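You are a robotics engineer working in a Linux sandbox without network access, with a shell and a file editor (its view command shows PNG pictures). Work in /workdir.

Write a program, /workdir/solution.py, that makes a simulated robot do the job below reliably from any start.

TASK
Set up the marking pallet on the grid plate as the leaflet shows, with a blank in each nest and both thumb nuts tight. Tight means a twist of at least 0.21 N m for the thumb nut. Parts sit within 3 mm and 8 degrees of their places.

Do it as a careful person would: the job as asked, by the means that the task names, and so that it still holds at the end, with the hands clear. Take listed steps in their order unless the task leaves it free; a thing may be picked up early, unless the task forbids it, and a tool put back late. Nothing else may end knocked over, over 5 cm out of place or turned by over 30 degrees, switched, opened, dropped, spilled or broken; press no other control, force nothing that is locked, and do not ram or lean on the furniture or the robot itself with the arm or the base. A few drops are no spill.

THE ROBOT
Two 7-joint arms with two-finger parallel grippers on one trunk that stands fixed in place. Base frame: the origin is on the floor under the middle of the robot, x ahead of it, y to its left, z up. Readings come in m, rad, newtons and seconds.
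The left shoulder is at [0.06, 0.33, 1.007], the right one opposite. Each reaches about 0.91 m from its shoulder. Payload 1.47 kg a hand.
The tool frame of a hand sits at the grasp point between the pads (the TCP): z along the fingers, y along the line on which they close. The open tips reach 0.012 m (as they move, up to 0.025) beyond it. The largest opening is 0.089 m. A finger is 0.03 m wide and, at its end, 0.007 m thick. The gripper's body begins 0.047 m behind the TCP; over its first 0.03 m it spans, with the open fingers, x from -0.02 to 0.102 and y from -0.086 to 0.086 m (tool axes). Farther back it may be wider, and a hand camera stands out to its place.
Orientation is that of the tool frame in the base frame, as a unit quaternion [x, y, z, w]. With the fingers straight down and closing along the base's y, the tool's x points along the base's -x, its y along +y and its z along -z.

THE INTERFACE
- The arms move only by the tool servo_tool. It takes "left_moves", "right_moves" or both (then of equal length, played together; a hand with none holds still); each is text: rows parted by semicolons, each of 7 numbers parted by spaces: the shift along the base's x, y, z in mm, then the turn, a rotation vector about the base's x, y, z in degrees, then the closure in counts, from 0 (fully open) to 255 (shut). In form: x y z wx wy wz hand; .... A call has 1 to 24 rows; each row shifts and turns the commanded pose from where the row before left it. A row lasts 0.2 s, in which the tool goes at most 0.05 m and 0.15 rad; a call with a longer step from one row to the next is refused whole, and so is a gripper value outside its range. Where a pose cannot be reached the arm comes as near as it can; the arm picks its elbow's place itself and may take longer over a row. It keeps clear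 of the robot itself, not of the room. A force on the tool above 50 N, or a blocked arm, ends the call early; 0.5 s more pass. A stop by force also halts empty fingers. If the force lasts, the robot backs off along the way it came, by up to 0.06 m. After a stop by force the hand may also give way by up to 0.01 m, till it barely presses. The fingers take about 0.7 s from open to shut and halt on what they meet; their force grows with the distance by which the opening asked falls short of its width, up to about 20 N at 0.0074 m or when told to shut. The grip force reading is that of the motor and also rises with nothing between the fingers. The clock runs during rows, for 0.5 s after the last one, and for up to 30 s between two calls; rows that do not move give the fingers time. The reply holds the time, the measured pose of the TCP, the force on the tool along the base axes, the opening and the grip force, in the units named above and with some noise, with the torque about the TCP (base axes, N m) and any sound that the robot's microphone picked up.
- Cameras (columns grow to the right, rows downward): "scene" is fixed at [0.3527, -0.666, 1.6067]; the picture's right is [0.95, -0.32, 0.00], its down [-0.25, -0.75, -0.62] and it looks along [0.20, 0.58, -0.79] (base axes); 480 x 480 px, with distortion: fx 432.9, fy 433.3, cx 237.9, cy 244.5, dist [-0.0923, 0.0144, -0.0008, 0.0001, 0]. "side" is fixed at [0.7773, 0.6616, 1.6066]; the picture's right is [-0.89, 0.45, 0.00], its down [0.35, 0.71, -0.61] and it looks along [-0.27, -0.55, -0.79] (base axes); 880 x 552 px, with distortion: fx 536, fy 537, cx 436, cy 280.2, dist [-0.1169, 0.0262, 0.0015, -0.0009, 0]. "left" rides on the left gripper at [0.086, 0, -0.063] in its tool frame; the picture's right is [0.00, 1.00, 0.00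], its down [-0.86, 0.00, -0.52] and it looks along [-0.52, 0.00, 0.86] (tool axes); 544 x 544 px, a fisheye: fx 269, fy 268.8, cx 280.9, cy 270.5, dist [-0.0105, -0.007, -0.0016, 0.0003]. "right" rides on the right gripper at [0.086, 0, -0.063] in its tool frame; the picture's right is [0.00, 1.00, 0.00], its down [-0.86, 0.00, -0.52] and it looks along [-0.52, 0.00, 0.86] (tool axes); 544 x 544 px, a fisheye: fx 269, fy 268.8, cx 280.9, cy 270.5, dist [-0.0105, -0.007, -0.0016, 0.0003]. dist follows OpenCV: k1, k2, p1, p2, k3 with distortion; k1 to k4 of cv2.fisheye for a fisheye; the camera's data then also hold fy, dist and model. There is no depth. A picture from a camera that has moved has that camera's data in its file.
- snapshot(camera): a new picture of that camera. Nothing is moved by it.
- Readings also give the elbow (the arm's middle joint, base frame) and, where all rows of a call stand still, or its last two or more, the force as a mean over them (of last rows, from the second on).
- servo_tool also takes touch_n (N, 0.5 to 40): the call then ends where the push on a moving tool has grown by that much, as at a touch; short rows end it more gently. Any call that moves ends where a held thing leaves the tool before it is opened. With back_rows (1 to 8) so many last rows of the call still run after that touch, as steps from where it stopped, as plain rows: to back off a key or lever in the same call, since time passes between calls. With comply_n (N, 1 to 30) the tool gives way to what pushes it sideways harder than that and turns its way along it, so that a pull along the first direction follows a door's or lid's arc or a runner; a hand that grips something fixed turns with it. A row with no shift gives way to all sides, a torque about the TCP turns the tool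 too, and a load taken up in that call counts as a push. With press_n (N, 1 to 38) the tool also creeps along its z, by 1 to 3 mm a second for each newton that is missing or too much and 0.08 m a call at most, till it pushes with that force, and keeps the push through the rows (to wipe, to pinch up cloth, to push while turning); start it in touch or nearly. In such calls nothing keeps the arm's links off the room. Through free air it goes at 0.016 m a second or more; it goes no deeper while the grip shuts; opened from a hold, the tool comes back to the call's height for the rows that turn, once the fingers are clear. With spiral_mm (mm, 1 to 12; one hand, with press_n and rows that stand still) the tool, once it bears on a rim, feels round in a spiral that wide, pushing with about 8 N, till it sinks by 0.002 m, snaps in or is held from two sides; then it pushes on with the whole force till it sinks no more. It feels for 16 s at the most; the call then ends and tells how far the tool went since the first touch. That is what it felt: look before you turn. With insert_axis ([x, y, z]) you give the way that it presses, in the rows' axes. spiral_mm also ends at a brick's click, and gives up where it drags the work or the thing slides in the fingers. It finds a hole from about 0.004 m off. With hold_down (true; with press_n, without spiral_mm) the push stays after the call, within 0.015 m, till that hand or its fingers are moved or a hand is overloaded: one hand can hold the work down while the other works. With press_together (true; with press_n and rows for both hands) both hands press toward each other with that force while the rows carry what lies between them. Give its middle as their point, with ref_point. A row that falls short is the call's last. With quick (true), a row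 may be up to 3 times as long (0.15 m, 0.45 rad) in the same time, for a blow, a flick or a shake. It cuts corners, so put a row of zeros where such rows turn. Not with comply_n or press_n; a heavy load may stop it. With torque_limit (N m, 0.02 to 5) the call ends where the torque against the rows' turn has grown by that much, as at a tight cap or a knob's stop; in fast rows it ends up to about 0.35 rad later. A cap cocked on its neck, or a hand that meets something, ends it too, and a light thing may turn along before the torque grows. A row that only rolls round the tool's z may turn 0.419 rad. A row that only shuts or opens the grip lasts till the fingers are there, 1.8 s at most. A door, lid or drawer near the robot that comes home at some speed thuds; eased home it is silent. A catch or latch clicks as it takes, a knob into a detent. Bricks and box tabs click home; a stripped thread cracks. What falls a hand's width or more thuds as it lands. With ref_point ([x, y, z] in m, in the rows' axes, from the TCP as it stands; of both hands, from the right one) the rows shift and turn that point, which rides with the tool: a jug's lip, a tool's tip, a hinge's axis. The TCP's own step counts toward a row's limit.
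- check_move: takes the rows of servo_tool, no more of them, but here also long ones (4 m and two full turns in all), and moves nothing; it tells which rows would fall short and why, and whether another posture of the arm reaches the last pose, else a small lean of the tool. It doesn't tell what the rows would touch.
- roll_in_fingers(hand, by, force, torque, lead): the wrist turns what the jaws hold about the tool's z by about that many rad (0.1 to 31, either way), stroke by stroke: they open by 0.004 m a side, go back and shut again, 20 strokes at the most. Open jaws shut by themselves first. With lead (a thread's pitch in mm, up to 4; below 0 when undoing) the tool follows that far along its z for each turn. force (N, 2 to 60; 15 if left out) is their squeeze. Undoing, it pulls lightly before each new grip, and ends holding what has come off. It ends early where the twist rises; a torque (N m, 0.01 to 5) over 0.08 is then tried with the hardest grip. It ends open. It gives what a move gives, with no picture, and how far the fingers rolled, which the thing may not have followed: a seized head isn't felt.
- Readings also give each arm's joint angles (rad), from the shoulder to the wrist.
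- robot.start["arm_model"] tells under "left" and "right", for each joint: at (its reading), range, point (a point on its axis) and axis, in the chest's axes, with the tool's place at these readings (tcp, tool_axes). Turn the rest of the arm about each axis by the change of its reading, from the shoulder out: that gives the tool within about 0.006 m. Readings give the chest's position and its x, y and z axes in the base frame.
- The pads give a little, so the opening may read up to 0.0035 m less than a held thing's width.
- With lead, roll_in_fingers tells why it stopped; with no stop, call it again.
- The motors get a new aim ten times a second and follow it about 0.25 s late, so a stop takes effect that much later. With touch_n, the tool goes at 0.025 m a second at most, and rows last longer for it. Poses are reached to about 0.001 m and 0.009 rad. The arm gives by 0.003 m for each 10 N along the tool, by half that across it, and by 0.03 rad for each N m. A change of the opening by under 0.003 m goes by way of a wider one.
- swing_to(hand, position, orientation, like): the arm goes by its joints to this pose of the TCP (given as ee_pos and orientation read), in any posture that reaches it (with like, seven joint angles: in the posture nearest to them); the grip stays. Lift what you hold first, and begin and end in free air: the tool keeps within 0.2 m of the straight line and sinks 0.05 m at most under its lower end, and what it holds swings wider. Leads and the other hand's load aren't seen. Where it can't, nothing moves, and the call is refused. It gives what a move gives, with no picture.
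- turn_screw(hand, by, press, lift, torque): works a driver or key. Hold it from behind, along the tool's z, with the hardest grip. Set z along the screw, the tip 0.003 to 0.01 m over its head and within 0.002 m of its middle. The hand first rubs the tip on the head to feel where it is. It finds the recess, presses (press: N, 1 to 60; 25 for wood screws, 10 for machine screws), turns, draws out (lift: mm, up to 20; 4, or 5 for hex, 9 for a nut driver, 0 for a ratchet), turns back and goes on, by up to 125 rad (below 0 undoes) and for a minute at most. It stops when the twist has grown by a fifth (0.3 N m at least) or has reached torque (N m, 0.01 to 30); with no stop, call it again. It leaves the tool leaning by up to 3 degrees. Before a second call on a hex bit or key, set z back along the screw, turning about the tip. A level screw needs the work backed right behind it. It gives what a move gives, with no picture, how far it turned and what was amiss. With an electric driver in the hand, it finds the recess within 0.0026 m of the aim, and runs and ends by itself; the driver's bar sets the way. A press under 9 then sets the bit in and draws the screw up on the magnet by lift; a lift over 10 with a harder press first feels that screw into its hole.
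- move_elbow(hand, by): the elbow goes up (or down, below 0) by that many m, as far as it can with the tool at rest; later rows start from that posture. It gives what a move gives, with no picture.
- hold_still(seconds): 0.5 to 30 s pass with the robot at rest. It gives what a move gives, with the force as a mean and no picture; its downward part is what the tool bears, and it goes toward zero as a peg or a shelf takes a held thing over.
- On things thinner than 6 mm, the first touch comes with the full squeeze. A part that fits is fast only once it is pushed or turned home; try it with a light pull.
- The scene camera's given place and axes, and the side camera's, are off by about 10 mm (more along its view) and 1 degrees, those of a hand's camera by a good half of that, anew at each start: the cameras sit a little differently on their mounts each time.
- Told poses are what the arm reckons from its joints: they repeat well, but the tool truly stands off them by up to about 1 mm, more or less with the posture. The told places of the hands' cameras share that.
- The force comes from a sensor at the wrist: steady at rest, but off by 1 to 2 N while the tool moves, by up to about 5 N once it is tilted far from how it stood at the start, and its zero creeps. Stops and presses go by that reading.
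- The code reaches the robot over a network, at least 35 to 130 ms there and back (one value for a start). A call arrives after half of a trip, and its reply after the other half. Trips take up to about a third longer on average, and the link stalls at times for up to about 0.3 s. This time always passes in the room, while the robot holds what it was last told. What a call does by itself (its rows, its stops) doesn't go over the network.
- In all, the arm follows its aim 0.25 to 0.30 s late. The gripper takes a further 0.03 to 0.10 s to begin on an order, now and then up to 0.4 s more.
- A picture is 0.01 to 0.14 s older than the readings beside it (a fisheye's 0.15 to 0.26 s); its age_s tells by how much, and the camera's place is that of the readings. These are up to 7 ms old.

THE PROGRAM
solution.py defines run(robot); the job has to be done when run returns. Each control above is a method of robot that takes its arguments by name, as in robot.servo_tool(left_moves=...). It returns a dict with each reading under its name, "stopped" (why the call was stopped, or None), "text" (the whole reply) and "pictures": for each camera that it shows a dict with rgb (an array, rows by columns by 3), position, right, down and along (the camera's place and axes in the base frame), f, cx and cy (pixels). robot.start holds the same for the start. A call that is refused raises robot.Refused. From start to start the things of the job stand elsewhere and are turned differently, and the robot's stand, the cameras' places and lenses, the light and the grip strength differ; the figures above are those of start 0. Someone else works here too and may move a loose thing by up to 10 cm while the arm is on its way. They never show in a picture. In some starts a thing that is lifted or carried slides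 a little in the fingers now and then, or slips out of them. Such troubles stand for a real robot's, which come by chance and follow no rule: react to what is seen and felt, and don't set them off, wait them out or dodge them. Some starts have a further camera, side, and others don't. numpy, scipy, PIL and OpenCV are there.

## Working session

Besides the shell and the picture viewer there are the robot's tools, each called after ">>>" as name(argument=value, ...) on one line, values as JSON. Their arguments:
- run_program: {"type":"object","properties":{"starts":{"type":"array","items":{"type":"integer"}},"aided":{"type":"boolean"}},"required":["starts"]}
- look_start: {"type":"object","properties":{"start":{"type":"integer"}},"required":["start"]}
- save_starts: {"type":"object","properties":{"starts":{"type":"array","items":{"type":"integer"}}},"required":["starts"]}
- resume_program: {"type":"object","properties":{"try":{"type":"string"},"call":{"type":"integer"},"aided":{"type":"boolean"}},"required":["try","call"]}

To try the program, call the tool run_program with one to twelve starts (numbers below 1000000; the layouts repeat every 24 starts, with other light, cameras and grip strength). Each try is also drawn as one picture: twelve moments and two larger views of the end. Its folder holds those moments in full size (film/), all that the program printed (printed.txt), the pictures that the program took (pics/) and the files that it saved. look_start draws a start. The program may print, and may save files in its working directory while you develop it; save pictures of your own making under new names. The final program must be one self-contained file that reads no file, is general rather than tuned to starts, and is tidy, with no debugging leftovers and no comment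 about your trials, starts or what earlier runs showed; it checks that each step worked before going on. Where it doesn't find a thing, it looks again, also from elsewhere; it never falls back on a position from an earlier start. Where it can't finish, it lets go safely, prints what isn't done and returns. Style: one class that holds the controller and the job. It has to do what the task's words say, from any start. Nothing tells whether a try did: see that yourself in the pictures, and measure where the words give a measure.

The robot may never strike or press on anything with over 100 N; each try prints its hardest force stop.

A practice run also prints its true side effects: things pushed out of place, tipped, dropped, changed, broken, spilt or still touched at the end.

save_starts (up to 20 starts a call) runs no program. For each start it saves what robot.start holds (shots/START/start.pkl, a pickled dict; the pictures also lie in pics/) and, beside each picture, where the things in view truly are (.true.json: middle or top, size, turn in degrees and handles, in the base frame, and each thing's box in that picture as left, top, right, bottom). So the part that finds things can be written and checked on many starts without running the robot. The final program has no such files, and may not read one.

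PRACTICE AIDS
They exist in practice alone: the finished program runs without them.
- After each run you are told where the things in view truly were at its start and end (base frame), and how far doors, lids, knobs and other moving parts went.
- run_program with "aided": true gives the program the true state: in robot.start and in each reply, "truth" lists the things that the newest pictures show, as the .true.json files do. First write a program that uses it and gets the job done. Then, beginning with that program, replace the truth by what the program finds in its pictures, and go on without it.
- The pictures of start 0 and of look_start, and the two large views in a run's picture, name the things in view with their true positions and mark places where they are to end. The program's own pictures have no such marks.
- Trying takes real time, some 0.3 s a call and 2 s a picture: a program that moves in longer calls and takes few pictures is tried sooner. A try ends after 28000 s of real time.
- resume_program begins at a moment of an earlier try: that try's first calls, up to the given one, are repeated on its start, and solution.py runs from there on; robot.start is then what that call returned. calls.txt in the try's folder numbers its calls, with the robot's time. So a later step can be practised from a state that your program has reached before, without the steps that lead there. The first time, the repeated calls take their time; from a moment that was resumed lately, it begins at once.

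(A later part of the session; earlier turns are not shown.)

```bash
cd /workdir; cat src/i_survey.py src/j_work.py
```

```text
    # ------------------------------------------------------------------ taking stock

    def survey(self):
        """Look over the bench, calibrate the cameras on the plate and find the parts."""
        views = [self.make_view(hand, self.robot.start["pictures"][hand]) for hand in HANDS]
        self.leaflet = self.find_leaflet(views)
        for hand in HANDS:
            self.set_opening(hand, 0.0)
            for number, (x, y, z, tilt) in enumerate(SURVEY_POSES[hand]):
                tool = tool_pose((x, y, z), self.outward(hand, (x, y)), tilt * DEG)
                board = [(self.widened(self.height_map([self.leaflet]), 20), 1.0)]
                while self.crowding(board, apply(tool, self.hand_shape(0.0).points)):
                    tool[0, 3] -= 0.02
                views += self.look_from(hand, tool)
                if number == 0:
                    self.leaflet = self.find_leaflet(views)
        self.find_plate(views)
        self.leaflet = self.find_leaflet(views)
        self.find_parts(views)
        self.map_clutter(views)

    def find_plate(self, views):
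        """Find the plate, view it from several sides with each camera, and tell its front from its back."""
        sightings = []

        def add(new_views):
            for view in new_views:
                found = self.spot_plate(view)
                if found:
                    sightings.append((view, inverse(self.camera(view)) @ found.pose))
            return new_views

        add(views)
        for x, y in product((0.6, 0.45, 0.75), (0.05, -0.15, 0.25)):
            if not sightings:
                views += add(self.look_at((x, y, PLATE_TOP)))
        if not sightings:
            raise RuntimeError("the plate was not found")
        self.plate = Record(kind="plate", pose=self.calibrate(sightings))
        for hand in HANDS[::-1]:
            for twist, tilt in ((100, 0), (0, 0), (0, 30), (-100, 0)):
                views += add(self.look_at(self.plate.pose[:3, 3], twist * SIDE[hand], tilt, hands=[hand]))
        self.plate.pose = self.calibrate(sightings)
        evidence = self.stripe_evidence(views, self.plate.pose)
        for y in (-0.14, 0.14):
            if abs(evidence) < 1.5:
                views += self.look_at(apply(self.plate.pose, (0, y, 0)), height=0.08)
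                evidence = self.stripe_evidence(views, self.plate.pose)
        self.plate.pose = self.plate.pose @ pose(yaw=np.pi * (evidence < 0))
        self.note("plate", self.plate.pose[:3, 3] / MM, round(yaw_of(self.plate.pose) / DEG, 1), "sightings", len(sightings), "stripe", round(evidence, 1), "mounts", [(inverse(CAMERA_MOUNT) @ m)[:3, 3] / MM for m in self.mount.values()])  # dev

    # ------------------------------------------------------------------ keeping track

    @staticmethod
    def lose(part, *trail):
        """Note that a part is missing, with where it was last and, if it was on its way, where it came from."""
        part.pose, part.trail, part.seated = None, [np.array(place[:2]) for place in trail], False

    def neighbours(self, part, place):
        """The known things that may hide some of a part at a pose."""
        return [thing for thing in self.things(part) if self.apart(thing, place[:3, 3]) < 0.1 + KINDS[part.kind].radius]

    def relocate(self, part, view):
        """Fit a loose part anew in a view; False if it isn't about where it was."""
        others, least = self.neighbours(part, part.pose), KINDS[part.kind].merit
        found = max((self.refine([view], part.kind, part.pose, others, reaches) for reaches in (WIDE_REACH, NEAR_REACH)),
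                    key=lambda found: found.merit)
        self.note("  see", part.kind, (found.pose - part.pose)[:2, 3] / MM, round(wrap(yaw_of(found.pose @ inverse(part.pose))) / DEG, 1), "merit", round(found.merit, 2), view=view, kind=part.kind, place=found.pose)  # dev
        if found.merit < least * (0.47 if part.kind == "pin" or part.tumbled else 0.8):
            return False
        part.pose = between(part.pose, found.pose, 1.0 if found.merit > 1.2 * least else 0.5)
        return True

    def relocate_plate(self, view, blockers):
        """Fit the plate and all that sits on it anew; gives a pose halfway between the known one and the view's."""
        riders, known = [part for part in self.parts if part.seated], self.plate.pose
        others = self.things(self.plate, *riders) + blockers
        found = self.fit([view], "plate", known, [2 * MM, 2 * MM, MM, 0, 0, 0.01], others, WIDE_REACH, riders=riders)
        self.note("  plate", found.change[[0, 1, 2, 5]] / MM, "support", round(found.support, 2), found.count, view=view, kind="plate", place=found.pose)  # dev
        seen, share = found.pose, 0.25
        if found.support < 0.45:
            found = self.spot_plate(view)
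            seen, share = known if found is None else found.pose, 1.0
            seen = seen @ pose(yaw=np.pi * (seen[:3, 0] @ known[:3, 0] < 0))
        self.plate.pose = between(known, pose([*seen[:2, 3], PLATE_TOP], yaw_of(seen)), share)
        for part in riders:
            part.pose = self.plate.pose @ part.seat
        if norm((self.plate.pose - known)[:3, 3]) > 6 * MM:
            raise RuntimeError("the plate has been moved")
        return between(self.plate.pose, seen, 0.35)

    def seems_seated(self, part, view):
        """Whether a view shows a part in its seat."""
        seat = self.relocate_plate(view, [Record(kind=part.kind, pose=self.plate.pose @ part.seat)]) @ part.seat
        others, turns = self.neighbours(part, seat), 0.02 * bool(KINDS[part.kind].period)
        found = self.fit([view], part.kind, seat, [1.5 * MM, 1.5 * MM, 0, 0, 0, turns], others)
        merit = self.likeness([view], part.kind, found.pose, others)[0]
        self.note("  seat", part.kind, found.change[[0, 1, 5]] / MM, "support", round(found.support, 2), found.count, "merit", round(merit, 2), view=view, kind=part.kind, place=found.pose)  # dev
        least = KINDS[part.kind].merit * (0.5 if part.kind == "pin" else 0.75)
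        return merit > least and norm(found.change[:2]) < 3 * MM and abs(found.change[5]) < 6 * DEG

    def look_around(self, spot):
        """Two views of a place on the bench, from its left and its right."""
        return [view for twist in (-40, 40) for view in self.look_at((*spot, BENCH), twist, height=0.13)]

    def candidates(self, part, views, spot):
        """Where some views may show a missing part near a spot, however it lies, likeliest first."""
        name, shape, others = part.kind, KINDS[part.kind], self.things()
        area, tries = np.repeat(spot, 2) + 0.16 * np.array([-1, 1, -1, 1]), 25 if name == "pin" else 5
        for view in views:
            self.blank_out(view)
        found = [guess for fallen in (False, True) for guess in self.search(views, name, others, area, fallen, tries)
                 if self.apart(self.plate, apply(guess.pose, shape.middle)) > 2 * MM]
        sockets = [part.seat @ pose(UP * NUT_RUN * (name == "nut"))]
        sockets += [pose((x * MM, y * MM, part.seat[2, 3])) for x, y in HOLES if name in ("pin", "target")]
        found += [Record(kind=name, pose=place, merit=self.likeness(views, name, place, others)[0], tumbled=False)
                  for place in self.plate.pose @ np.array(sockets)]
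        found.sort(key=lambda guess: norm(guess.pose[:2, 3] - spot) * shape.merit - guess.merit)
        distinct = []
        for guess in found:
            middle = apply(guess.pose, shape.middle)
            if guess.merit > 0.7 * shape.merit and all(self.apart(other, middle) > 2 * MM for other in others[1:] + distinct):
                distinct.append(guess)
        return distinct

    def confirm(self, guess, views):
        """A guess as it comes out with a close look added to the views."""
        middle, others = apply(guess.pose, KINDS[guess.kind].middle), self.neighbours(guess, guess.pose)
        close = self.look_at(middle, height=0.07)
        for view in close:
            self.blank_out(view)
        views = close + self.best_views(views, middle, others)
        found = self.refine(views, guess.kind, guess.pose, others, WIDE_REACH[1:], guess.tumbled)
        self.note("  candidate", middle / MM, "up", found.pose[2, 2].round(2), guess.tumbled, round(guess.merit, 2), round(found.merit, 2), view=views[0], kind=guess.kind, place=found.pose)  # dev
        return found

    def sightings(self, part):
        """Close looks at whatever may be a missing part: along its trail, ever farther off, and last among clutter."""
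        trail = part.trail or [self.plate.pose[:2, 3]]
        count = int(norm(trail[-1] - trail[0]) / 0.18) + 1
        spots = [trail[0] + (trail[-1] - trail[0]) * (index + 0.4) / count for index in range(count)]
        spots += sorted(SEARCH_SPOTS, key=lambda spot: norm(spot - spots[0]))
        tried, doubtful = [], []
        for spot in spots:
            views = self.look_around(spot)
            for guess in self.candidates(part, views, spot)[:3]:
                middle = apply(guess.pose, KINDS[part.kind].middle)
                if self.widened(self.clutter, 12)[self.cells(middle)] > BENCH + MM or self.apart(self.leaflet, middle) < 0.02:
                    doubtful.append((guess, views))
                elif all(norm(middle - place) > 4 * MM for place in tried):
                    tried.append(middle)
                    yield self.confirm(guess, views)
            while doubtful and max(guess.merit for guess, _ in doubtful) > KINDS[part.kind].merit + 0.2:
                doubtful.sort(key=lambda entry: entry[0].merit)
                yield self.confirm(*doubtful.pop())
        for guess, views in sorted(doubtful, key=lambda entry: -entry[0].merit)[:4]:
            yield self.confirm(guess, views)

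    def find_again(self, part):
        """Look for a missing part until a close look shows it."""
        for found in self.sightings(part):
            if found.merit > KINDS[part.kind].merit + 0.04:
                part.pose, part.tumbled, part.staged = self.levelled(part.kind, found.pose), found.tumbled, False
                return
        raise LookupError("it was not found")

    def record_seated(self, part):
        part.pose, part.seated = self.plate.pose @ part.seat, True

    # ------------------------------------------------------------------ handling one part

    def pick(self, part):
        """Hover over a part, look at it, grip it and lift it; it stays if the look calls for a new plan."""
        move = self.plan(part)
        hand, end, hover = move.hand, move.ends[0], self.hover(part)
        self.note("PICK", part.kind, hand, "tilt/twist", self.stance(hand, end.tool)[:2:-1] / DEG, "cost", round(move.cost, 1), "gap", end.gap, "stage" * bool(move.stage), "at", part.pose[:3, 3] / MM)  # dev
        self.set_opening(hand, move.width + end.gap)
        self.travel(hand, pose(UP * hover) @ end.tool, [end.tool])
        view, expected = self.snapshot(hand), part.pose
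        if not self.relocate(part, view):
            self.lose(part, expected[:3, 3])
            raise RuntimeError("it is not where it was")
        tool = part.pose @ inverse(expected) @ end.tool
        if norm((tool - end.tool)[:3, 3]) > 6 * MM:
            return
        felt = self.follow(hand, [pose(UP * (hover - 0.004)) @ tool, tool], step=0.005, still=2, touch_n=7)
        if felt and self.tool(hand)[2, 3] > tool[2, 3] + 2 * MM:
            self.rise(hand, hover)
            self.refused[hand].append(pose(UP * hover) @ end.tool)
            raise RuntimeError("the fingers met something on the way down")
        if norm((self.tool(hand) - tool)[:3, 3]) > MM:
            self.follow(hand, [tool], still=2)
        opening, miss = self.move_fingers(hand, 0.0), (inverse(self.tool(hand)) @ tool)[:3, 3]
        self.note("  shut", round(opening / MM, 1), "miss", miss / MM, "grip", self.now[hand + "_grip_force"])  # dev
        if not -GRIP_TOLERANCE < opening - move.width < 2 * MM:
            self.move_fingers(hand, max(opening, move.width) + end.gap)
            self.rise(hand, hover)
            self.lose(part, expected[:3, 3])
            raise RuntimeError("the fingers did not close on it")
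        self.load = Record(part=part, hand=hand, held=pose(miss * (1, 0, 1)) @ move.held, width=move.width,
                           stage=move.stage, origin=part.pose[:3, 3], misses=0)
        part.pose = None
        self.rise(hand, hover)

    def carry(self, end):
        """Bring the load over the best of an end's poses; gives that choice, or None."""
        load = self.load
        grip = Record(held=load.held[None], width=np.array([load.width]), cost=np.zeros(1))
        move = self.choose(load.hand, grip, [end], self.room()) if len(end.poses) else None
        if move is None:
            return None
        self.travel(load.hand, pose(UP * self.hover(load.part)) @ move.ends[0].tool, [move.ends[0].tool])
        return move.ends[0]

    def let_go(self, gap):
        load, self.load = self.load, None
        self.move_fingers(load.hand, load.width + gap)
        self.rise(load.hand, self.hover(load.part) + 0.005)

    def set_down(self):
        """Put the load on a free spot of the bench, to be gripped anew."""
        load, part, shape = self.load, self.load.part, KINDS[self.load.part.kind]
        near = self.tool(load.hand)[:3, 3]
        end = (self.carry(self.bench_end(part, near, load.stage or shape.attitudes[:1]))
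               or self.carry(self.bench_end(part, near, shape.attitudes)))
        if end is None:
            raise LookupError("there is no place to set it down")
        landing = pose(UP * (BENCH - apply(end.pose, shape.corners)[:, 2].min()))
        self.follow(load.hand, [pose(UP * 0.015) @ end.tool], step=0.02, still=1)
        self.follow(load.hand, [pose(UP * -0.005) @ landing @ end.tool], step=0.003, touch_n=3)
        self.note("  down", end.pose[:3, 3] / MM, round(end.pose[2, 2], 1), landing[2, 3].round(3), (self.tool(load.hand) - end.tool)[:3, 3] / MM)  # dev
        part.pose, part.staged, part.tumbled = landing @ end.pose, True, False
        self.let_go(end.gap)
        if abs(part.pose[2, 2]) < 0.9:
            self.lose(part, part.pose[:3, 3])

    def inspect_load(self, view):
        """The load's pose in the tool frame as the camera has it, or None if it has slid in the fingers."""
        load, part, shape = self.load, self.load.part, KINDS[self.load.part.kind]
        place = view.tool @ load.held
        found = self.fit([view], part.kind, place, [2 * MM, MM, 0, 0, 0.015, 0.01 * bool(shape.period)], (), WIDE_REACH[1:],
                         pose(yaw=heading(view.tool))[:3, :3], inverse(load.held)[:3, 3])
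        foot = UP * shape.height * (place[2, 2] < 0)
        offset = (apply(found.pose, foot) - apply(place, foot)) * (1, 1, 0)
        self.note("  held", found.change[[0, 1, 4, 5]] / MM, "foot", offset[:2] / MM, "support", round(found.support, 2), found.count, "merit", round(self.likeness([view], load.part.kind, found.pose)[0], 2), view=view, kind=load.part.kind, place=found.pose, nominal=place)  # dev
        if norm(offset) < 2.5 * MM:
            seen = pose(place[:3, 3] + offset, np.clip(found.change[5], -0.015, 0.015)) @ pose(-place[:3, 3]) @ place
            return inverse(view.tool) @ seen
        if part.regripped:
            return load.held
        part.regripped = True
        return None

    def aim(self, view, seat):
        """The tool's pose that has the load in its seat, by one view of both; None if the load has slid."""
        load = self.load
        held = self.inspect_load(view)
        carried = Record(kind=load.part.kind, pose=view.tool @ load.held)
        goal = self.relocate_plate(view, [carried]) @ seat
        for nest in self.parts:
            if nest.seated and nest.kind == load.part.kind.replace("blank", "nest") != load.part.kind:
                found = self.fit([view], nest.kind, goal @ inverse(seat) @ nest.seat, [0.5 * MM, 0.5 * MM, 0, 0, 0, 0.01],
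                                 self.things(self.plate, nest) + [carried], NEAR_REACH[1:])
                self.note("  nest", found.change[[0, 1, 5]] / MM, "support", round(found.support, 2), found.count, view=view, kind=nest.kind, place=found.pose)  # dev
                goal = found.pose @ inverse(nest.seat) @ seat
        return None if held is None else goal @ inverse(held)

    def touch_down(self, hand, goal, depth, force):
        """Lower the load by feel, at its goal and then at places round it; gives each aim and how high it stays."""
        for offset in apply(pose(yaw=heading(goal)), PECKS):
            aim = pose(offset) @ goal
            self.follow(hand, [pose(UP * (depth + 0.006)) @ aim], step=0.02, still=2)
            self.follow(hand, [pose(UP * -0.004) @ aim], step=force * 0.6 * MM, touch_n=force)
            self.note("  touch", offset[:2] / MM, (self.tool(hand) - aim)[:3, 3] / MM)  # dev
            yield aim, self.tool(hand)[2, 3] - goal[2, 3]
            self.rise(hand, max(goal[2, 3] + depth - self.tool(hand)[2, 3], 0) + 0.01)

    def press_home(self, hand, goal, depth):
        """Find the way into the load's seat and press it down there; False if it stays on a rim."""
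        for _, left in self.touch_down(hand, goal, depth, 6):
            if left > depth - 1.2 * MM:
                continue
            for _ in range(8):
                self.follow(hand, [], still=4, press_n=PRESS, insert_axis=[0, 0, -1])
                before, left = left, self.tool(hand)[2, 3] - goal[2, 3]
                self.note("  press", round(before / MM, 1), (self.tool(hand) - goal)[:3, 3] / MM, "F", np.array(self.now[hand + "_wrist_force"]))  # dev
                stalled = left < SEAT_TOLERANCE or before - left < 0.7 * MM
                if stalled and self.upward_force(hand) > 0.5 * PRESS or left < -SEAT_TOLERANCE:
                    break
            if left < min(depth / 2, depth - 4 * MM):
                return True
        return False

    def put_in(self):
        """Bring the load to its seat, put it in and look whether it sits there."""
        load, part, hand = self.load, self.load.part, self.load.hand
        end = self.carry(self.seat_end(part))
        if end:
            seat = inverse(self.plate.pose) @ end.pose
            self.note("PUT", part.kind, "tilt/twist", self.stance(hand, end.tool)[:2:-1] / DEG, "gap", end.gap, "joints", np.array(self.now[hand + "_joint angles"]))  # dev
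            goal = self.aim(self.snapshot(hand), seat)
        if not end or goal is None:
            load.stage = KINDS[part.kind].attitudes[:1]
            raise RuntimeError("it has to be gripped anew")
        if not (self.screw_on(goal) if part.kind == "nut" else self.press_home(hand, goal, part.travel)):
            self.rise(hand, max(goal[2, 3] + self.hover(part) - self.tool(hand)[2, 3], 0.015))
            load.misses += 1
            if load.misses > 1:
                load.stage = KINDS[part.kind].attitudes[:1]
            raise RuntimeError("it did not go in")
        self.let_go(end.gap)
        if not (part.kind == "nut" or self.seems_seated(part, self.snapshot(hand))
                or any(self.seems_seated(part, view) for view in self.look_around(end.pose[:2, 3]))):
            self.lose(part, end.pose[:3, 3])
            raise RuntimeError("it is not seen in its seat")
        self.record_seated(part)
```

```bash
cd /workdir; cat src/k_nut.py src/l_job.py src/rec.py x/full.py x/res.py; cat ed.py
```

```text
    # ------------------------------------------------------------------ the thumb nuts

    def stroke_range(self, hand, tool_at, opening):
        """How far the hand can turn each way round a stud, within reach and clear of everything."""
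        room, points, limits = self.room(), self.hand_shape(opening).points, []
        for step in (-0.1, 0.1):
            angle = 0.0
            while (abs(self.stance(hand, tool_at(angle + step))[3]) < 125 * DEG and abs(angle) < 4
                   and self.stretch(hand, tool_at(angle + step)) < STRETCH - 0.003
                   and self.crowding(room, apply(tool_at(angle + step), points)) < 3):
                angle += step
            limits.append(angle)
        return limits

    def comes_off(self, hand):
        """Whether the nut follows a light pull, as one that is not on the thread does."""
        self.follow(hand, [], still=3)
        start, before = self.tool(hand), self.upward_force(hand)
        self.follow(hand, [pose(UP * 0.004) @ start], step=0.002, still=3)
        pull, rise = before - self.upward_force(hand), self.tool(hand)[2, 3] - start[2, 3]
        self.note("  pull", round(pull, 1), (self.tool(hand) - start)[:3, 3] / MM)  # dev
        self.send("servo_tool", hand, [(0, 0, -4, 0, 0, 0)])
        return pull < 2 and rise > 2.5 * MM

    def twist(self, hand, axis):
        """The torque on the tool about an upright axis."""
        lever = self.tool(hand)[:3, 3] - axis
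        return self.now[hand + "_wrist_torque"][2] + np.cross(lever, self.now[hand + "_wrist_force"])[2]

    def screw_on(self, goal):
        """Set the held nut on its stud and turn it, stroke by stroke, until it is tight; False if it doesn't bite."""
        load, hand = self.load, self.load.hand
        landings = self.touch_down(hand, goal, NUT_RUN, 3)
        goal, run = next((landing for landing in landings if landing[1] < NUT_RUN + 2 * MM), (None, None))
        if goal is None:
            return False
        axis = (goal @ load.held)[:3, 3]
        grip, upright, wide = pose(-axis) @ goal, goal[2, 2] < -0.999, load.width + 0.008
        turned, bites, zero, twist, peak = 0.0, False, self.twist(hand, axis), 0.0, 0.0

        def tool_at(angle, gain=0.0):
            height = max(run - 0.5 * MM - (turned + gain) * THREAD_PITCH / (2 * np.pi), 0.0)
            return pose(axis + UP * height, angle) @ grip

        def angle_now():
            return (low + high) / 2 + wrap(yaw_of(self.tool(hand) @ inverse(goal)) - (low + high) / 2)

        def turn(last, speed=1.0, start=None):
            pace = 0.4 if upright and norm(grip[:2, 3]) < 2 * MM else 0.14
            angles = np.linspace(angle_now(), last, int(abs(last - angle_now()) / (speed * pace)) + 2)
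            path = [tool_at(angle, max(angles[0] - angle, 0.0)) for angle in angles]
            self.follow(hand, path[start is not None:], turn=pace + 0.005, start=start)

        low, high = self.stroke_range(hand, tool_at, wide)
        self.note("  range", round(low, 1), round(high, 1), "grip", grip[:2, 3] / MM, upright)  # dev
        while turned < MOST_TURNING and high - low > 0.3:
            first, twists = angle_now(), []
            # Near its seat the nut is turned in short steps, for the twist reads true only at rest.
            if twist > SNUG or turned > NUT_TURNING:
                while len(twists) < 20 and angle_now() > low and (len(twists) < 8 or max(twists) > SNUG):
                    turn(angle_now() - 0.06, start=tool_at(angle_now()))
                    twists.append(self.twist(hand, axis) - zero)
                    if twists[-1] > np.clip(0.93 * peak or TIGHT, JUST_TIGHT, TIGHT) and turned > 0.6 * NUT_TURNING:
                        self.note("  TIGHT", round(turned, 1), np.round(twists, 2).tolist())  # dev
                        return True
                peak = max(twists) if max(twists, default=0.0) > SNUG else 0.0
            if not peak:
                turn(low, 0.75)
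            turned, twist = turned + first - angle_now(), max(abs(self.twist(hand, axis) - zero), peak)
            push = np.array(self.now[hand + "_wrist_force"])
            self.note("  stroke", round(turned, 1), (self.tool(hand) - goal)[:3, 3] / MM, "F", push, "M", round(twist, 2), "zero", round(zero, 2), "o", self.now[hand + "_opening"], np.round(twists, 2).tolist())  # dev
            if turned > 5 and not bites:
                bites = not self.comes_off(hand)
                if not bites:
                    return False
            self.move_fingers(hand, wide)
            # The stud has pushed the hand toward its true axis.
            axis[:2] += 0.5 * GIVE * np.clip(push - self.now[hand + "_wrist_force"], -10, 10)[:2]
            if upright:
                grip[:2, 3] = 0.0
            turn(high)
            zero = self.twist(hand, axis)
            self.move_fingers(hand, 0.0)
        load.part.pose = goal @ load.held
        self.let_go(0.008)
        raise LookupError("a thumb nut did not come down tight")

    # ------------------------------------------------------------------ the job

    def install(self, part):
        """Get one part into its seat, from whatever state each attempt leaves it in."""
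        for _ in range(MOST_ATTEMPTS):
            try:
                if not self.load and part.pose is None:
                    self.find_again(part)
                if not self.load and not part.seated:
                    self.pick(part)
                if self.load:
                    self.set_down() if self.load.stage else self.put_in()
            except (RuntimeError, self.robot.Refused) as trouble:
                print(f"{part.kind}: {trouble}.")
            if part.seated:
                return
        raise LookupError("too many attempts failed")

    def withdraw(self):
        """Set down whatever is held and take the hand away."""
        for action in (lambda: self.load and self.set_down(), lambda: self.busy and self.park(self.busy)):
            try:
                action()
            except Exception as trouble:
                print(f"While withdrawing: {trouble}.")

    def allot_seats(self):
        """Give each of the leaflet's places the nearest part of its kind, and put the parts in that order."""
        spare, self.parts = self.parts, []
        for name, place, depth in STEPS:
            target = apply(self.plate.pose, MM * np.array(place))
            distances = [np.inf if part.kind != name else 9 if part.pose is None else norm(part.pose[:3, 3] - target)
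                         for part in spare]
            part = spare.pop(int(np.argmin(distances)))
            part.seat, part.travel = pose(MM * np.array(place)), depth * MM
            self.parts.append(part)

    def run(self):
        try:
            if not self.parts:  # dev
              self.survey()  # dev
              self.allot_seats()  # dev
            #final self.survey()
            #final self.allot_seats()
            for part in self.parts:
                if part.seated: continue  # dev
                self.checkpoint()  # dev
                self.install(part)
        except Exception as trouble:
            import traceback; print(traceback.format_exc()[-600:])  # dev
            print(f"Giving up: {trouble}.")
        self.withdraw()
        undone = [part.kind for part in self.parts if not part.seated] if self.parts else ["everything"]
        print("Not done: " + ", ".join(undone) if undone else "The pallet is set up and both thumb nuts are tight.")


class Recorder:
    def __init__(self, robot):
        import pickle, time
        self.robot, self.start, self.Refused = robot, robot.start, robot.Refused
        self.f = open('log.pkl', 'wb'); self.pickle = pickle; self.t0 = time.time(); self.count = -1
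        self.put('start', {}, robot.start)
    def put(self, name, kw, r):
        import time
        self.count += 1; r = dict(r); r['pictures'] = {k: {a: (cv2.imencode('.png', b)[1] if a == 'rgb' else b) for a, b in p.items()} for k, p in r.get('pictures', {}).items()}
        self.pickle.dump((name, kw, r, time.time() - self.t0), self.f); self.f.flush()
    def __getattr__(self, name):
        def f(**kw):
            r = getattr(self.robot, name)(**kw); self.put(name, kw, r); return r
        return f


import pickle, os
np.set_printoptions(suppress=True, precision=1, linewidth=250, legacy="1.25")
import builtins
def print(*a, **k):
    with open("notes.txt", "a") as f: builtins.print(*a, file=f)
def note(self, *words, view=None, **data):
    print(f"{self.now['time_s']:4.0f}", *words, flush=True)
    if view is not None:
        with open("trace.pkl", "ab") as f:
            pickle.dump(dict(data, tag=words[0].strip(), t=self.now["time_s"], tool=view.tool, hand=view.hand, mount=self.mount,
                             things=[(t.kind, t.pose) for t in self.things()]), f)
PalletJob.note = note
STATE = ("mount", "closure", "refused", "busy", "plate", "leaflet", "bench", "parts", "load")
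def checkpoint(self):
    pickle.dump(dict({k: getattr(self, k) for k in STATE}, clutter=self.clutter[::4, ::4]), open(f"state_{self.robot.count}.pkl", "wb"))
PalletJob.checkpoint = checkpoint
def dev_run(robot, state=None, first=None):
    import traceback
    if state:
        fake = dict(pickle.load(open(os.path.dirname(state) + "/log.pkl", "rb"))[2]); fake.update(robot.start); robot.start.update(fake)
    J = PalletJob(Recorder(robot))
    if state:
        vars(J).update(pickle.load(open(state, "rb"))); J.clutter = J.clutter.repeat(4, 0).repeat(4, 1)
    try:
        if first: first(J)
        else: J.run()
    except Exception: print(traceback.format_exc())
    print("END", J.now["time_s"]); builtins.print(open("notes.txt").read().split("\n")[-3][:200])


def run(robot):
    dev_run(robot)


def run(robot):
    dev_run(robot, state="/workdir/runs/015_start3/state_294.pkl")
def sub(path,old,new,count=1):
    path='/workdir/src/'+path+'.py'
    s=open(path).read()
    if old not in s: print('!! MISSING',path,repr(old[:60])); return
    open(path,'w').write(s.replace(old,new,count))
def between(path,a,b,new):
    path='/workdir/src/'+path+'.py'
    s=open(path).read()
    if a not in s or (b and b not in s[s.index(a):]): print('!! MISSING',path,repr(a[:50]),repr(b and b[:50])); return
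    i=s.index(a); j=s.index(b,i) if b else len(s); open(path,'w').write(s[:i]+new+s[j:])
```

```bash
cd /workdir; grep -E "19:2[3-9]|19:3[0-3]" mem.log | awk 'NR%4==0' | cut -c1-120; for r in 121 139; do echo "=== $r"; grep -vE "^ *[0-9]+ +(==|see|shut|held|plate|press|seat|nest|PUT|stroke|touch \[0. 0.\]|[a-z ]* False)" runs/020_start$r/notes.txt | cut -c1-200 | head -70; done
```

```text
19:23:55 Mem: 3984 1633 2027 13 547 2350 190 186 186 186 176 176 172 171 151 151 22 15 15
19:24:55 Mem: 3984 1835 1832 13 541 2149 236 208 205 203 188 188 188 187 186 183 22 15 15
19:25:55 Mem: 3984 2290 1379 13 539 1693 262 260 259 256 246 243 241 237 194 189 21 15 15
19:26:56 Mem: 3984 2536 1158 13 514 1448 285 281 274 273 272 272 271 257 256 251 22 15 15
19:27:56 Mem: 3984 2624 1059 13 527 1360 286 281 275 274 274 272 272 272 271 256 22 15 15
19:28:56 Mem: 3984 2630 1064 13 516 1354 286 281 275 274 274 272 272 272 271 256 22 15 15
19:29:56 Mem: 3984 2634 1062 13 514 1350 286 281 275 274 274 272 272 272 271 256 22 15 15
19:30:56 Mem: 3984 2627 1078 13 506 1357 286 281 275 274 274 272 272 272 271 256 22 15 15
19:31:56 Mem: 3984 2636 1068 13 508 1348 286 281 275 274 274 272 272 272 272 256 22 15 15
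19:32:56 Mem: 3984 2400 1279 13 533 1584 286 281 275 274 274 272 272 272 256 22 15 15 15
19:33:57 Mem: 3984 2397 1295 13 520 1587 286 281 275 274 274 272 272 272 256 22 15 15 15
=== 121
  84 PICK pin left tilt/twist [  0.  -20.3] cost 1.8 gap 0.016  at [507.4 -40.7 740. ]
pin: it slipped out of the fingers.
 146   candidate [502.4 -32.7 745. ] up 0.0 False 0.42 0.41
 146 PICK pin right tilt/twist [ 62.  102.1] cost 17.0 gap 0.016 stage at [492.1 -21.9 745. ]
 173   down [493.5  33.5 740. ] 1.0 0.0 [0.7 0.2 4.3]
 176 PICK pin left tilt/twist [0.  4.4] cost 1.8 gap 0.016  at [493.5  33.5 740. ]
 206 PICK pin left tilt/twist [ 0.  15.5] cost 2.4 gap 0.016  at [463.4 -77.  740. ]
 228 PICK pin left tilt/twist [10.  -5.9] cost 2.6 gap 0.016  at [ 625.  -129.2  740. ]
 251 PICK pin right tilt/twist [10.  -0.9] cost 3.2 gap 0.016  at [ 769.3 -127.7  740. ]
 282 PICK pin left tilt/twist [ 0.  55.2] cost 1.8 gap 0.016  at [ 434.5 -208.5  740. ]
pin: it slipped out of the fingers.
 327   candidate [442.5 -73.9 745. ] up 0.0 False 0.25 0.18
 346   candidate [552.8 -33.6 745. ] up 0.0 False 0.32 0.02
 365   candidate [551.2 -31.3 764. ] up 0.0 False 0.24 0.14
 401   candidate [418.  134.6 745. ] up 0.0 False 0.24 0.16
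 423   candidate [694.7 230.6 745. ] up 0.0 False 0.26 0.21
 538   candidate [269.8 303.7 745. ] up 0.0 False 0.25 0.1
 542   candidate [378.9 288.1 745. ] up 0.0 False 0.24 0.12
 546   candidate [400.2 133.1 745. ] up 0.0 False 0.22 0.14
 574   candidate [690.  230.5 745. ] up 0.0 False 0.28 0.05
 577   candidate [758.1  90.8 755.4] up 0.79 True 0.17 0.04
 600   candidate [ 210.3 -286.4  745. ] up 0.0 False 0.22 0.1
 600   check: left hand would fall short: row 3 (row 3: the arm would meet the other arm; short by 0.012 m and 0.017 rad; no clear posture reaches the last pose from here; it does with the tool turned
 606   check: left hand would fall short: row 12 (row 12: the arm would meet the other arm; short by 0.013 m and 0.017 rad; no clear posture reaches the last pose from here; it does with the tool turn
A view was left out: the arm can't get there.
 606   candidate [ 159. -307.  745.] up 0.0 False 0.21 0.2
 629   candidate [ 731.1 -422.   755. ] up 1.0 False 0.25 0.08
 660   candidate [418.5 336.4 745. ] up 0.0 False 0.28 0.17
 663   candidate [406.3 308.4 745. ] up 0.0 False 0.26 0.16
 691   candidate [661.  363.7 745. ] up 0.0 False 0.28 0.17
 713   candidate [ 624.  -301.4  769. ] up 0.0 False 0.39 0.13
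 732   candidate [ 636.2 -290.4  763.7] up 0.76 True 0.33 0.17
 758   candidate [401.2 391.3 745. ] up 0.0 False 0.23 0.16
 760   candidate [399.9 366.3 745. ] up 0.0 False 0.22 0.15
 763   candidate [401.3 323.1 745. ] up 0.0 False 0.22 0.12
 789   candidate [857.  495.7 754.7] up 0.0 False 0.25 0.11
 810   check: left hand would fall short: row 15, 16 (row 15: the arm would meet the other arm; short by 0.015 m and 0.017 rad; no clear posture reaches the last pose from here)
 814   check: left hand would fall short: row 12, 13 (row 12: the arm would meet the robot's body; short by 0.019 m and 0.035 rad; no clear posture reaches the last pose from here)
A view was left out: the arm can't get there.
 814   candidate [ 159.4 -447.1  745. ] up 0.0 False 0.24 0.24
 834   candidate [ 708.  -608.6  745. ] up 0.0 False 0.4 0.16
 837   candidate [ 708.1 -456.5  745. ] up 0.0 False 0.33 0.2
 859   candidate [577.  681.1 745. ] up 0.0 False 0.31 0.13
 862   candidate [556.  691.8 745. ] up 0.0 False 0.3 0.15
 866   candidate [487.8 439.3 745. ] up 0.0 False 0.28 0.24
 886   candidate [820.  538.6 769. ] up 1.0 False 0.31 0.27
 886 PICK pin left tilt/twist [28.  14.7] cost 3.9 gap 0.016  at [819.7 538.9 754. ]
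pin: the fingers did not close on it.
 914   candidate [832.5 532.8 767. ] up 0.62 True 0.23 0.24
 948   candidate [596.3 397.5 745. ] up 0.0 False 0.33 0.28
Traceback (most recent call last):
  File "solution.py", line 1642, in run
    self.install(part)
    ~~~~~~~~~~~~^^^^^^
  File "solution.py", line 1604, in install
    self.pick(part)
    ~~~~~~~~~^^^^^^
  File "solution.py", line 1364, in pick
    move = self.plan(part)
  File "solution.py", line 1033, in plan
    raise LookupError("no arm can grip it")
LookupError: no arm can grip it

Giving up: no arm can grip it.
Not done: pin, pin, spacer, spacer, target, target, round nest, oblong nest, hexagon nest, round blank, oblong blank, hexagon blank, mask, nut, nut
END 952.6
=== 139
  86 PICK pin right tilt/twist [0.  6.5] cost 1.5 gap 0.016  at [ 518.3 -131.3  740. ]
 133 PICK pin right tilt/twist [0.  5.2] cost 1.5 gap 0.016  at [567.8 -95.2 740. ]
pin: it slipped out of the fingers.
 165   candidate [348.2 105.6 753.3] up 0.69 True 0.26 0.08
 169   candidate [623.3  86.1 789. ] up 0.93 True 0.21 0.1
 172   candidate [456.2  19.7 775. ] up 1.0 False 0.17 0.14
 191   candidate [673.9  -1.3 774. ] up 0.0 False 0.25 0.11
 194   candidate [ 575.2 -181.7  748.9] up 0.38 True 0.21 0.15
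 198   candidate [455.   10.7 788.9] up 0.7 True 0.18 0.1
 220   candidate [443.7 206.  745. ] up 0.0 False 0.21 0.23
 223   candidate [616.1 148.1 763.1] up 0.0 False 0.21 0.16
 226   candidate [510.6 128.7 764. ] up 0.0 False 0.18 0.19
 245   candidate [ 564.2 -184.7  755. ] up 1.0 False 0.24 0.16
 248   candidate [470.7  40.1 772.6] up 0.52 True 0.2 0.2
 251   candidate [381.1  43.9 775. ] up 1.0 False 0.2 0.02
 271   candidate [459.4 123.9 749.5] up 0.35 True 0.21 0.02
 274   candidate [438.5  20.3 773.6] up 0.57 True 0.22 0.07
 291   candidate [455.5  40.8 772.7] up 0.68 True 0.24 0.07
 312   candidate [618.2 225.8 745. ] up 0.0 False 0.29 0.27
Traceback (most recent call last):
  File "solution.py", line 1642, in run
    self.install(part)
    ~~~~~~~~~~~~^^^^^^
  File "solution.py", line 1604, in install
    self.pick(part)
    ~~~~~~~~~^^^^^^
  File "solution.py", line 1364, in pick
    move = self.plan(part)
  File "solution.py", line 1033, in plan
    raise LookupError("no arm can grip it")
LookupError: no arm can grip it

Giving up: no arm can grip it.
Not done: pin, pin, pin, pin, pin, spacer, spacer, target, target, round nest, oblong nest, hexagon nest, round blank, oblong blank, hexagon blank, mask, nut, nut
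END 319.6
```

```bash
cd /workdir; ls runs/020_start139 runs/020_start139/pics | head -80; cat tr.py; sed -n '/133 PICK/,/198 /p' runs/020_start139/notes.txt | cut -c1-200
```

```text
runs/020_start139:
calls.txt
film
film.png
log.pkl
notes.txt
pics
printed.txt
solution.py
state_54.pkl
state_69.pkl
trace.pkl

runs/020_start139/pics:
000_left.json
000_left.png
000_right.json
000_right.png
000_scene.json
000_scene.png
000_side.json
000_side.png
004_right.json
004_right.png
007_right.json
007_right.png
011_right.json
011_right.png
014_right.json
014_right.png
022_left.json
022_left.png
025_left.json
025_left.png
029_left.json
029_left.png
033_left.json
033_left.png
037_left.json
037_left.png
041_left.json
041_left.png
044_left.json
044_left.png
048_left.json
048_left.png
056_right.json
056_right.png
059_right.json
059_right.png
063_right.json
063_right.png
067_right.json
067_right.png
071_right.json
071_right.png
078_right.json
078_right.png
086_right.json
086_right.png
089_right.json
089_right.png
099_right.json
099_right.png
102_right.json
102_right.png
106_right.json
106_right.png
109_right.json
109_right.png
113_right.json
113_right.png
116_right.json
116_right.png
119_right.json
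119_right.png
123_right.json
123_right.png
126_right.json
126_right.png
from dev import *
def traces(d):
    out=[]
    with open(d+'/trace.pkl','rb') as f:
        while True:
            try: out.append(pickle.load(f))
            except Exception: break
    J=PalletJob(); V=views_of(d,J)
    for t in out:
        t['view']=min((v for v in V if v.hand==t['hand']),key=lambda v:np.abs(v.tool-t['tool']).sum()+1e-7*abs(v.t-t['t']))
        t['things']=[Record(kind=k,pose=p) for k,p in t['things']]
    J.mount=out[-1]['mount']
    return J,[Record(**t) for t in out]
if __name__=='__main__':
    ims=[]
    for spec in sys.argv[3:]:
        d,tags,lo,hi=spec.split(':'); J,T=traces(glob.glob(f'runs/{d}')[0])
        for t in T:
            if t.tag in tags.split(',') and float(lo)<=t.t+.5<=float(hi)+1:
                im=draw(J,t.view,[(t.kind,t.place)],float(sys.argv[1]),crop=int(sys.argv[2]) or None,others=[o for o in t.things if o.kind!=t.kind and t.tag!='held'])
                cv2.putText(im,f'{d[4:]} {t.tag} {t.t:.0f}',(3,14),0,.45,(255,255,0),1); ims.append(im)
    save('v/a.png',grid(ims,max(1,min(len(ims),1650//ims[0].shape[1]))))
 133 PICK pin right tilt/twist [0.  5.2] cost 1.5 gap 0.016  at [567.8 -95.2 740. ]
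 136   see pin [-0.6 -0.3] 0.0 merit 0.54
 141   shut 9.9 miss [-0.2 -0.7 -0.1] grip 27.6
pin: it slipped out of the fingers.
 165   candidate [348.2 105.6 753.3] up 0.69 True 0.26 0.08
 169   candidate [623.3  86.1 789. ] up 0.93 True 0.21 0.1
 172   candidate [456.2  19.7 775. ] up 1.0 False 0.17 0.14
 191   candidate [673.9  -1.3 774. ] up 0.0 False 0.25 0.11
 194   candidate [ 575.2 -181.7  748.9] up 0.38 True 0.21 0.15
 198   candidate [455.   10.7 788.9] up 0.7 True 0.18 0.1
```

View /workdir/runs/020_start121/film.png

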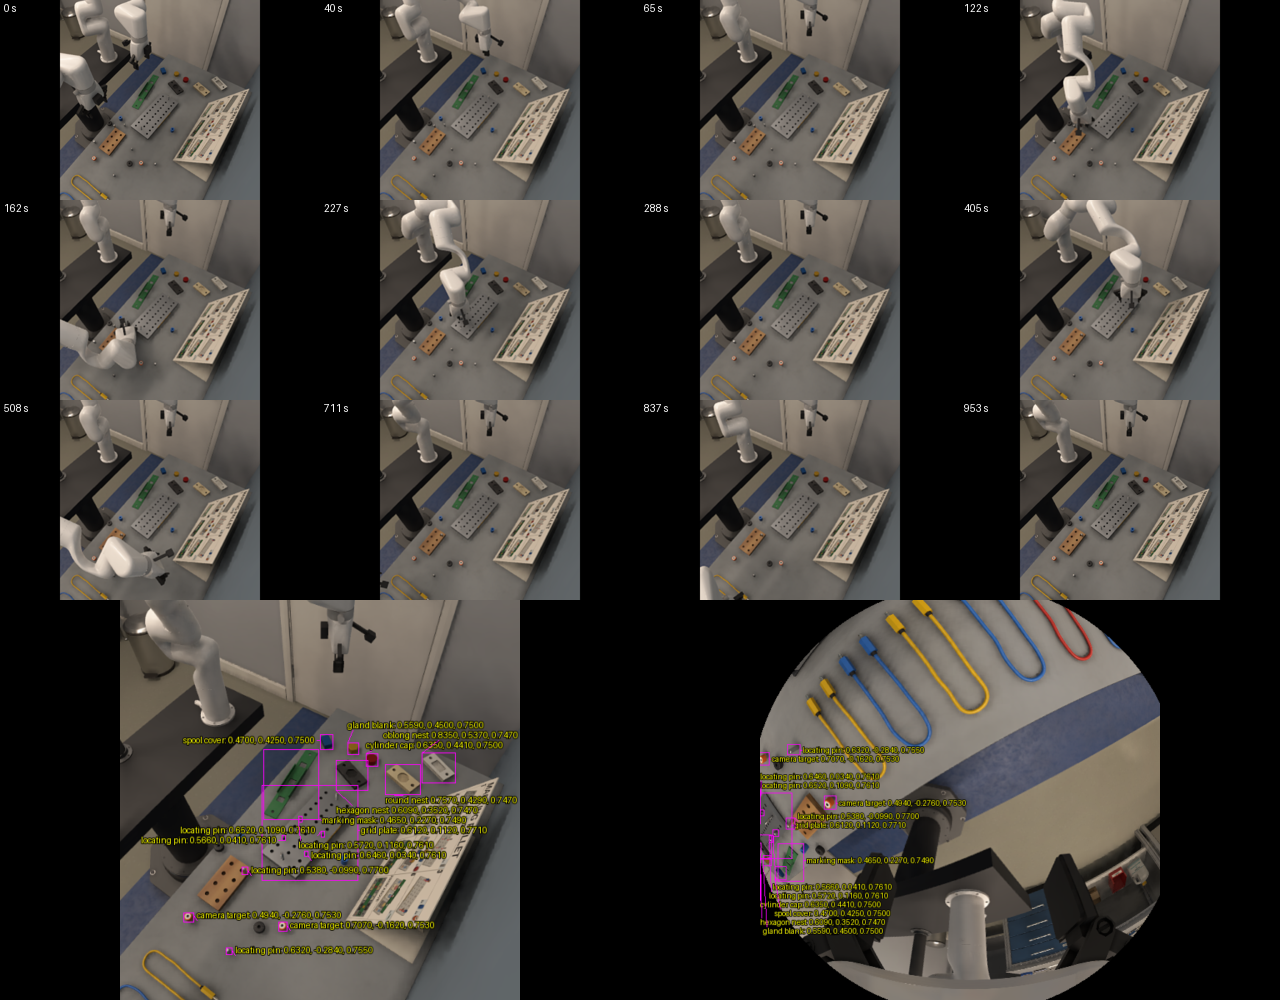

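```bash
cd /workdir; for r in 120 122 125 127 130 133; do echo "=== $r"; grep -vE "^ *[0-9]+ +(==|see|shut|held|plate|press|seat|nest|PUT|PICK|stroke|range|pull|touch \[0. 0.\]|[a-z ]* False)" runs/020_start$r/notes.txt | cut -c1-170 | head -20; done; echo == 131;  sed -n '/PICK oblong nest/,$p' runs/020_start131/notes.txt | cut -c1-170 | grep -v "^  " | head -60
```

```text
=== 120
 371   touch [1.3 0.3] [ 0.2  0.6 12.3]
 376   touch [-1.3 -0.3] [ 0.9 -0.1 -0.1]
round nest: the fingers did not close on it.
 412   candidate [840.7 397.4 747. ] up 1.0 False 0.89 0.92
 600   down [561.5 -46.5 740. ] 1.0 0.0 [ 0.1  0.8 -0.1]
 728   TIGHT 41.2 [0.28]
 846   TIGHT 38.0 [0.3]
The pallet is set up and both thumb nuts are tight.
END 855.8
=== 122
  86 target True [0.55, 0.36, 0.19]
spacer: it slipped out of the fingers.
 297   candidate [639.8 220.7 773.8] up 1.0 False 0.57 0.63
 415   down [ 599.  -250.5  760. ] 0.0 -0.01 [ 0.3  0.  -6.7]
 433   candidate [ 588.2 -251.1  750. ] up 0.0 False 0.6 0.62
 453   down [ 585.5 -250.5  740. ] 1.0 0.0 [0.3 0.3 0.1]
round nest: it slipped out of the fingers.
 521   candidate [551.1 343.5 747. ] up 1.0 False 0.94 0.94
nut: it is not where it was.
 707   candidate [486.1 -30.2 747. ] up 1.0 False 0.8 0.78
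 816   TIGHT 37.8 [0.15, 0.2, 0.21, 0.34]
 964   TIGHT 45.5 [0.08, 0.18, 0.1, -0.01, 0.22, 0.41]
The pallet is set up and both thumb nuts are tight.
END 974.3
=== 125
 554   down [481.5 -98.5 740. ] 1.0 0.0 [ 0.3  0.5 -0.3]
 684   TIGHT 42.4 [0.31]
 810   TIGHT 42.1 [0.28, 0.35]
The pallet is set up and both thumb nuts are tight.
END 819.3
=== 127
round nest: the fingers did not close on it.
 424   candidate [804.5 373.8 747. ] up 1.0 False 0.94 0.94
round nest: the fingers did not close on it.
 461   candidate [790.3 389.1 747. ] up 1.0 False 0.94 0.93
round nest: the fingers did not close on it.
 498   candidate [781.9 395.2 747. ] up 1.0 False 0.91 0.92
 516   down [773.5 393.5 740. ] 1.0 0.0 [-0.2 -0.1 -0.2]
 809   TIGHT 42.1 [0.22, 0.15, 0.11, 0.05, 0.19, 0.36]
 927   TIGHT 38.0 [0.31]
The pallet is set up and both thumb nuts are tight.
END 937.1
=== 130
spacer: it is not where it was.
 328   candidate [ 620.  -178.8  753.8] up 1.0 False 0.82 0.83
oblong nest: the fingers did not close on it.
 463   candidate [852.6 502.1 747. ] up 1.0 False 0.94 0.94
 749   TIGHT 42.1 [0.05, 0.03, 0.07, -0.01, 0.07, 0.1, 0.16, 0.19, 0.23, 0.29]
 776   down [521.5  49.5 740. ] 1.0 0.0 [ 0.3 -0.1  0. ]
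 918   TIGHT 41.4 [0.15, 0.23, 0.12, 0.15, 0.11, -0.03, 0.1, 0.26, 0.28]
The pallet is set up and both thumb nuts are tight.
END 925.8
=== 133
spacer: the fingers did not close on it.
 287   candidate [ 437.5 -274.7  753.8] up 1.0 False 0.8 0.81
 548   down [513.5 -90.5 740. ] 1.0 0.0 [0.  0.2 0.1]
 679   TIGHT 41.3 [0.2, 0.17, 0.1, 0.25, 0.35]
 797   TIGHT 37.9 [0.21, 0.26, 0.31]
The pallet is set up and both thumb nuts are tight.
END 807.3
== 131
 481 PICK oblong nest left tilt/twist [  0.  -29.2] cost 0.8 gap 0.016  at [692.9 486.8 740. ]
 486   see oblong nest [ 0.3 -0.3] -0.3 merit 0.82
 491   shut 49.9 miss [ 0.2  0.2 -0.3] grip 27.7
oblong nest: it slipped out of the fingers.
Traceback (most recent call last):
LookupError: it was not found

Giving up: it was not found.
Not done: oblong nest, hexagon nest, round blank, oblong blank, hexagon blank, mask, nut, nut
END 885.3
```

```bash
cd /workdir; sed -n '/PICK nut/,$p' runs/020_start142/notes.txt | cut -c1-190 | awk '!/stroke/ || NR%6==0' | head -70; grep -vE "^ *[0-9]+ " runs/020_start142/notes.txt
```

```text
 618 PICK nut right tilt/twist [ 0.  -0.6] cost 4.9 gap 0.016 stage at [ 659.8 -161.9  740. ]
 629   see nut [-2.8  0.3] 0.0 merit 0.61
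 634   shut 28.1 miss [-0.5 -0.1  0.2] grip 22.9
 641   down [561.5 -50.5 740. ] 1.0 0.0 [ 1.  -0.  -0.3]
 644 PICK nut left tilt/twist [0.  7.2] cost 2.6 gap 0.016  at [561.5 -50.5 740. ]
 656   see nut [1.3 0.6] 0.0 merit 0.65
 660   shut 28.1 miss [ 0.6 -0.1 -0.2] grip 22.7
 666 PUT nut tilt/twist [ 0.  72.8] gap 0.007 joints [ 0.   0.8  0.2  1.1 -0.1  1.2  1.3]
 666   held [-0.9  0.1  8.4  0. ] foot [-0.6 -1. ] support 0.54 101 merit 0.64
 666   plate [ 0.2 -0.2 -0.3  3.6] support 0.74 883
 670   touch [0. 0.] [-0.8 -0.6  5.4]
 670   range -3.4 0.9 grip [-0.3 -0.6] True
 686   pull 5.3 [0.  0.1 0. ]
 716   stroke 20.6 [-0.4 -1.1  2.3] F [-0.7 -0.9  3.6] M 0.02 zero -0.01 o 0.0277 []
 770   TIGHT 42.1 [0.35]
 773 == call 449 rss 257 cpu 76
 773 PICK nut right tilt/twist [0.  2.7] cost 5.2 gap 0.016 stage at [ 734.6 -183.1  740. ]
 783   see nut [-2.3  1.9] 0.0 merit 0.6
 789   shut 27.7 miss [-0.1  0.4 -0.6] grip 22.8
 796   down [ 677.5 -206.5  740. ] 1.0 0.0 [ 0.5 -0.1  0.2]
 799 PICK nut right tilt/twist [20.   3.7] cost 8.3 gap 0.016  at [ 677.5 -206.5  740. ]
 802   see nut [ 0.2 -0. ] 0.0 merit 0.63
 807   shut 27.7 miss [-0.3 -0.2 -0.3] grip 23.0
 811 PUT nut tilt/twist [20.  25.1] gap 0.007 joints [-0.1  1.1  1.   1.  -0.8  1.  -0.1]
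 811   held [-0.4  0.3 -5.5  0. ] foot [-0.4  0. ] support 0.78 91 merit 0.53
 811   plate [-0.6  0.2 -0.9  3.8] support 0.73 1690
 815   touch [0. 0.] [0.2 0.8 6.5]
 815   range -1.4 0.5 grip [-0.4 -0.4] False
 843   pull 6.8 [ 0.1 -0.1  0.1]
 856   stroke 7.1 [-0.6  1.2  4.4] F [-1.8 -2.5  0.4] M 0.02 zero -0.01 o 0.0277 []
 923   stroke 18.5 [-0.7  1.1  2.3] F [ 1.3 -1.9  1.1] M 0.01 zero 0.0 o 0.0281 []
 989   stroke 29.9 [-0.3  1.  -0.4] F [-3.5 -2.4  0.9] M 0.02 zero -0.03 o 0.0277 []
nut: it slipped out of the fingers.
1090   candidate [749.2 -16.4 808.5] up 1.0 False 0.27 0.22
1354   candidate [459.7 563.3 753.9] up 0.0 False 0.3 0.15
1361   candidate [ 812.5 -435.7  753.9] up 0.0 False 0.53 0.44
Traceback (most recent call last):
  File "solution.py", line 1642, in run
    self.install(part)
    ~~~~~~~~~~~~^^^^^^
  File "solution.py", line 1604, in install
    self.pick(part)
    ~~~~~~~~~^^^^^^
  File "solution.py", line 1364, in pick
    move = self.plan(part)
  File "solution.py", line 1033, in plan
    raise LookupError("no arm can grip it")
LookupError: no arm can grip it

Giving up: no arm can grip it.
Not done: nut
END 1366.2
nut: it slipped out of the fingers.
Traceback (most recent call last):
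  File "solution.py", line 1642, in run
    self.install(part)
    ~~~~~~~~~~~~^^^^^^
  File "solution.py", line 1604, in install
    self.pick(part)
    ~~~~~~~~~^^^^^^
  File "solution.py", line 1364, in pick
    move = self.plan(part)
  File "solution.py", line 1033, in plan
    raise LookupError("no arm can grip it")
LookupError: no arm can grip it

Giving up: no arm can grip it.
Not done: nut
END 1366.2
```

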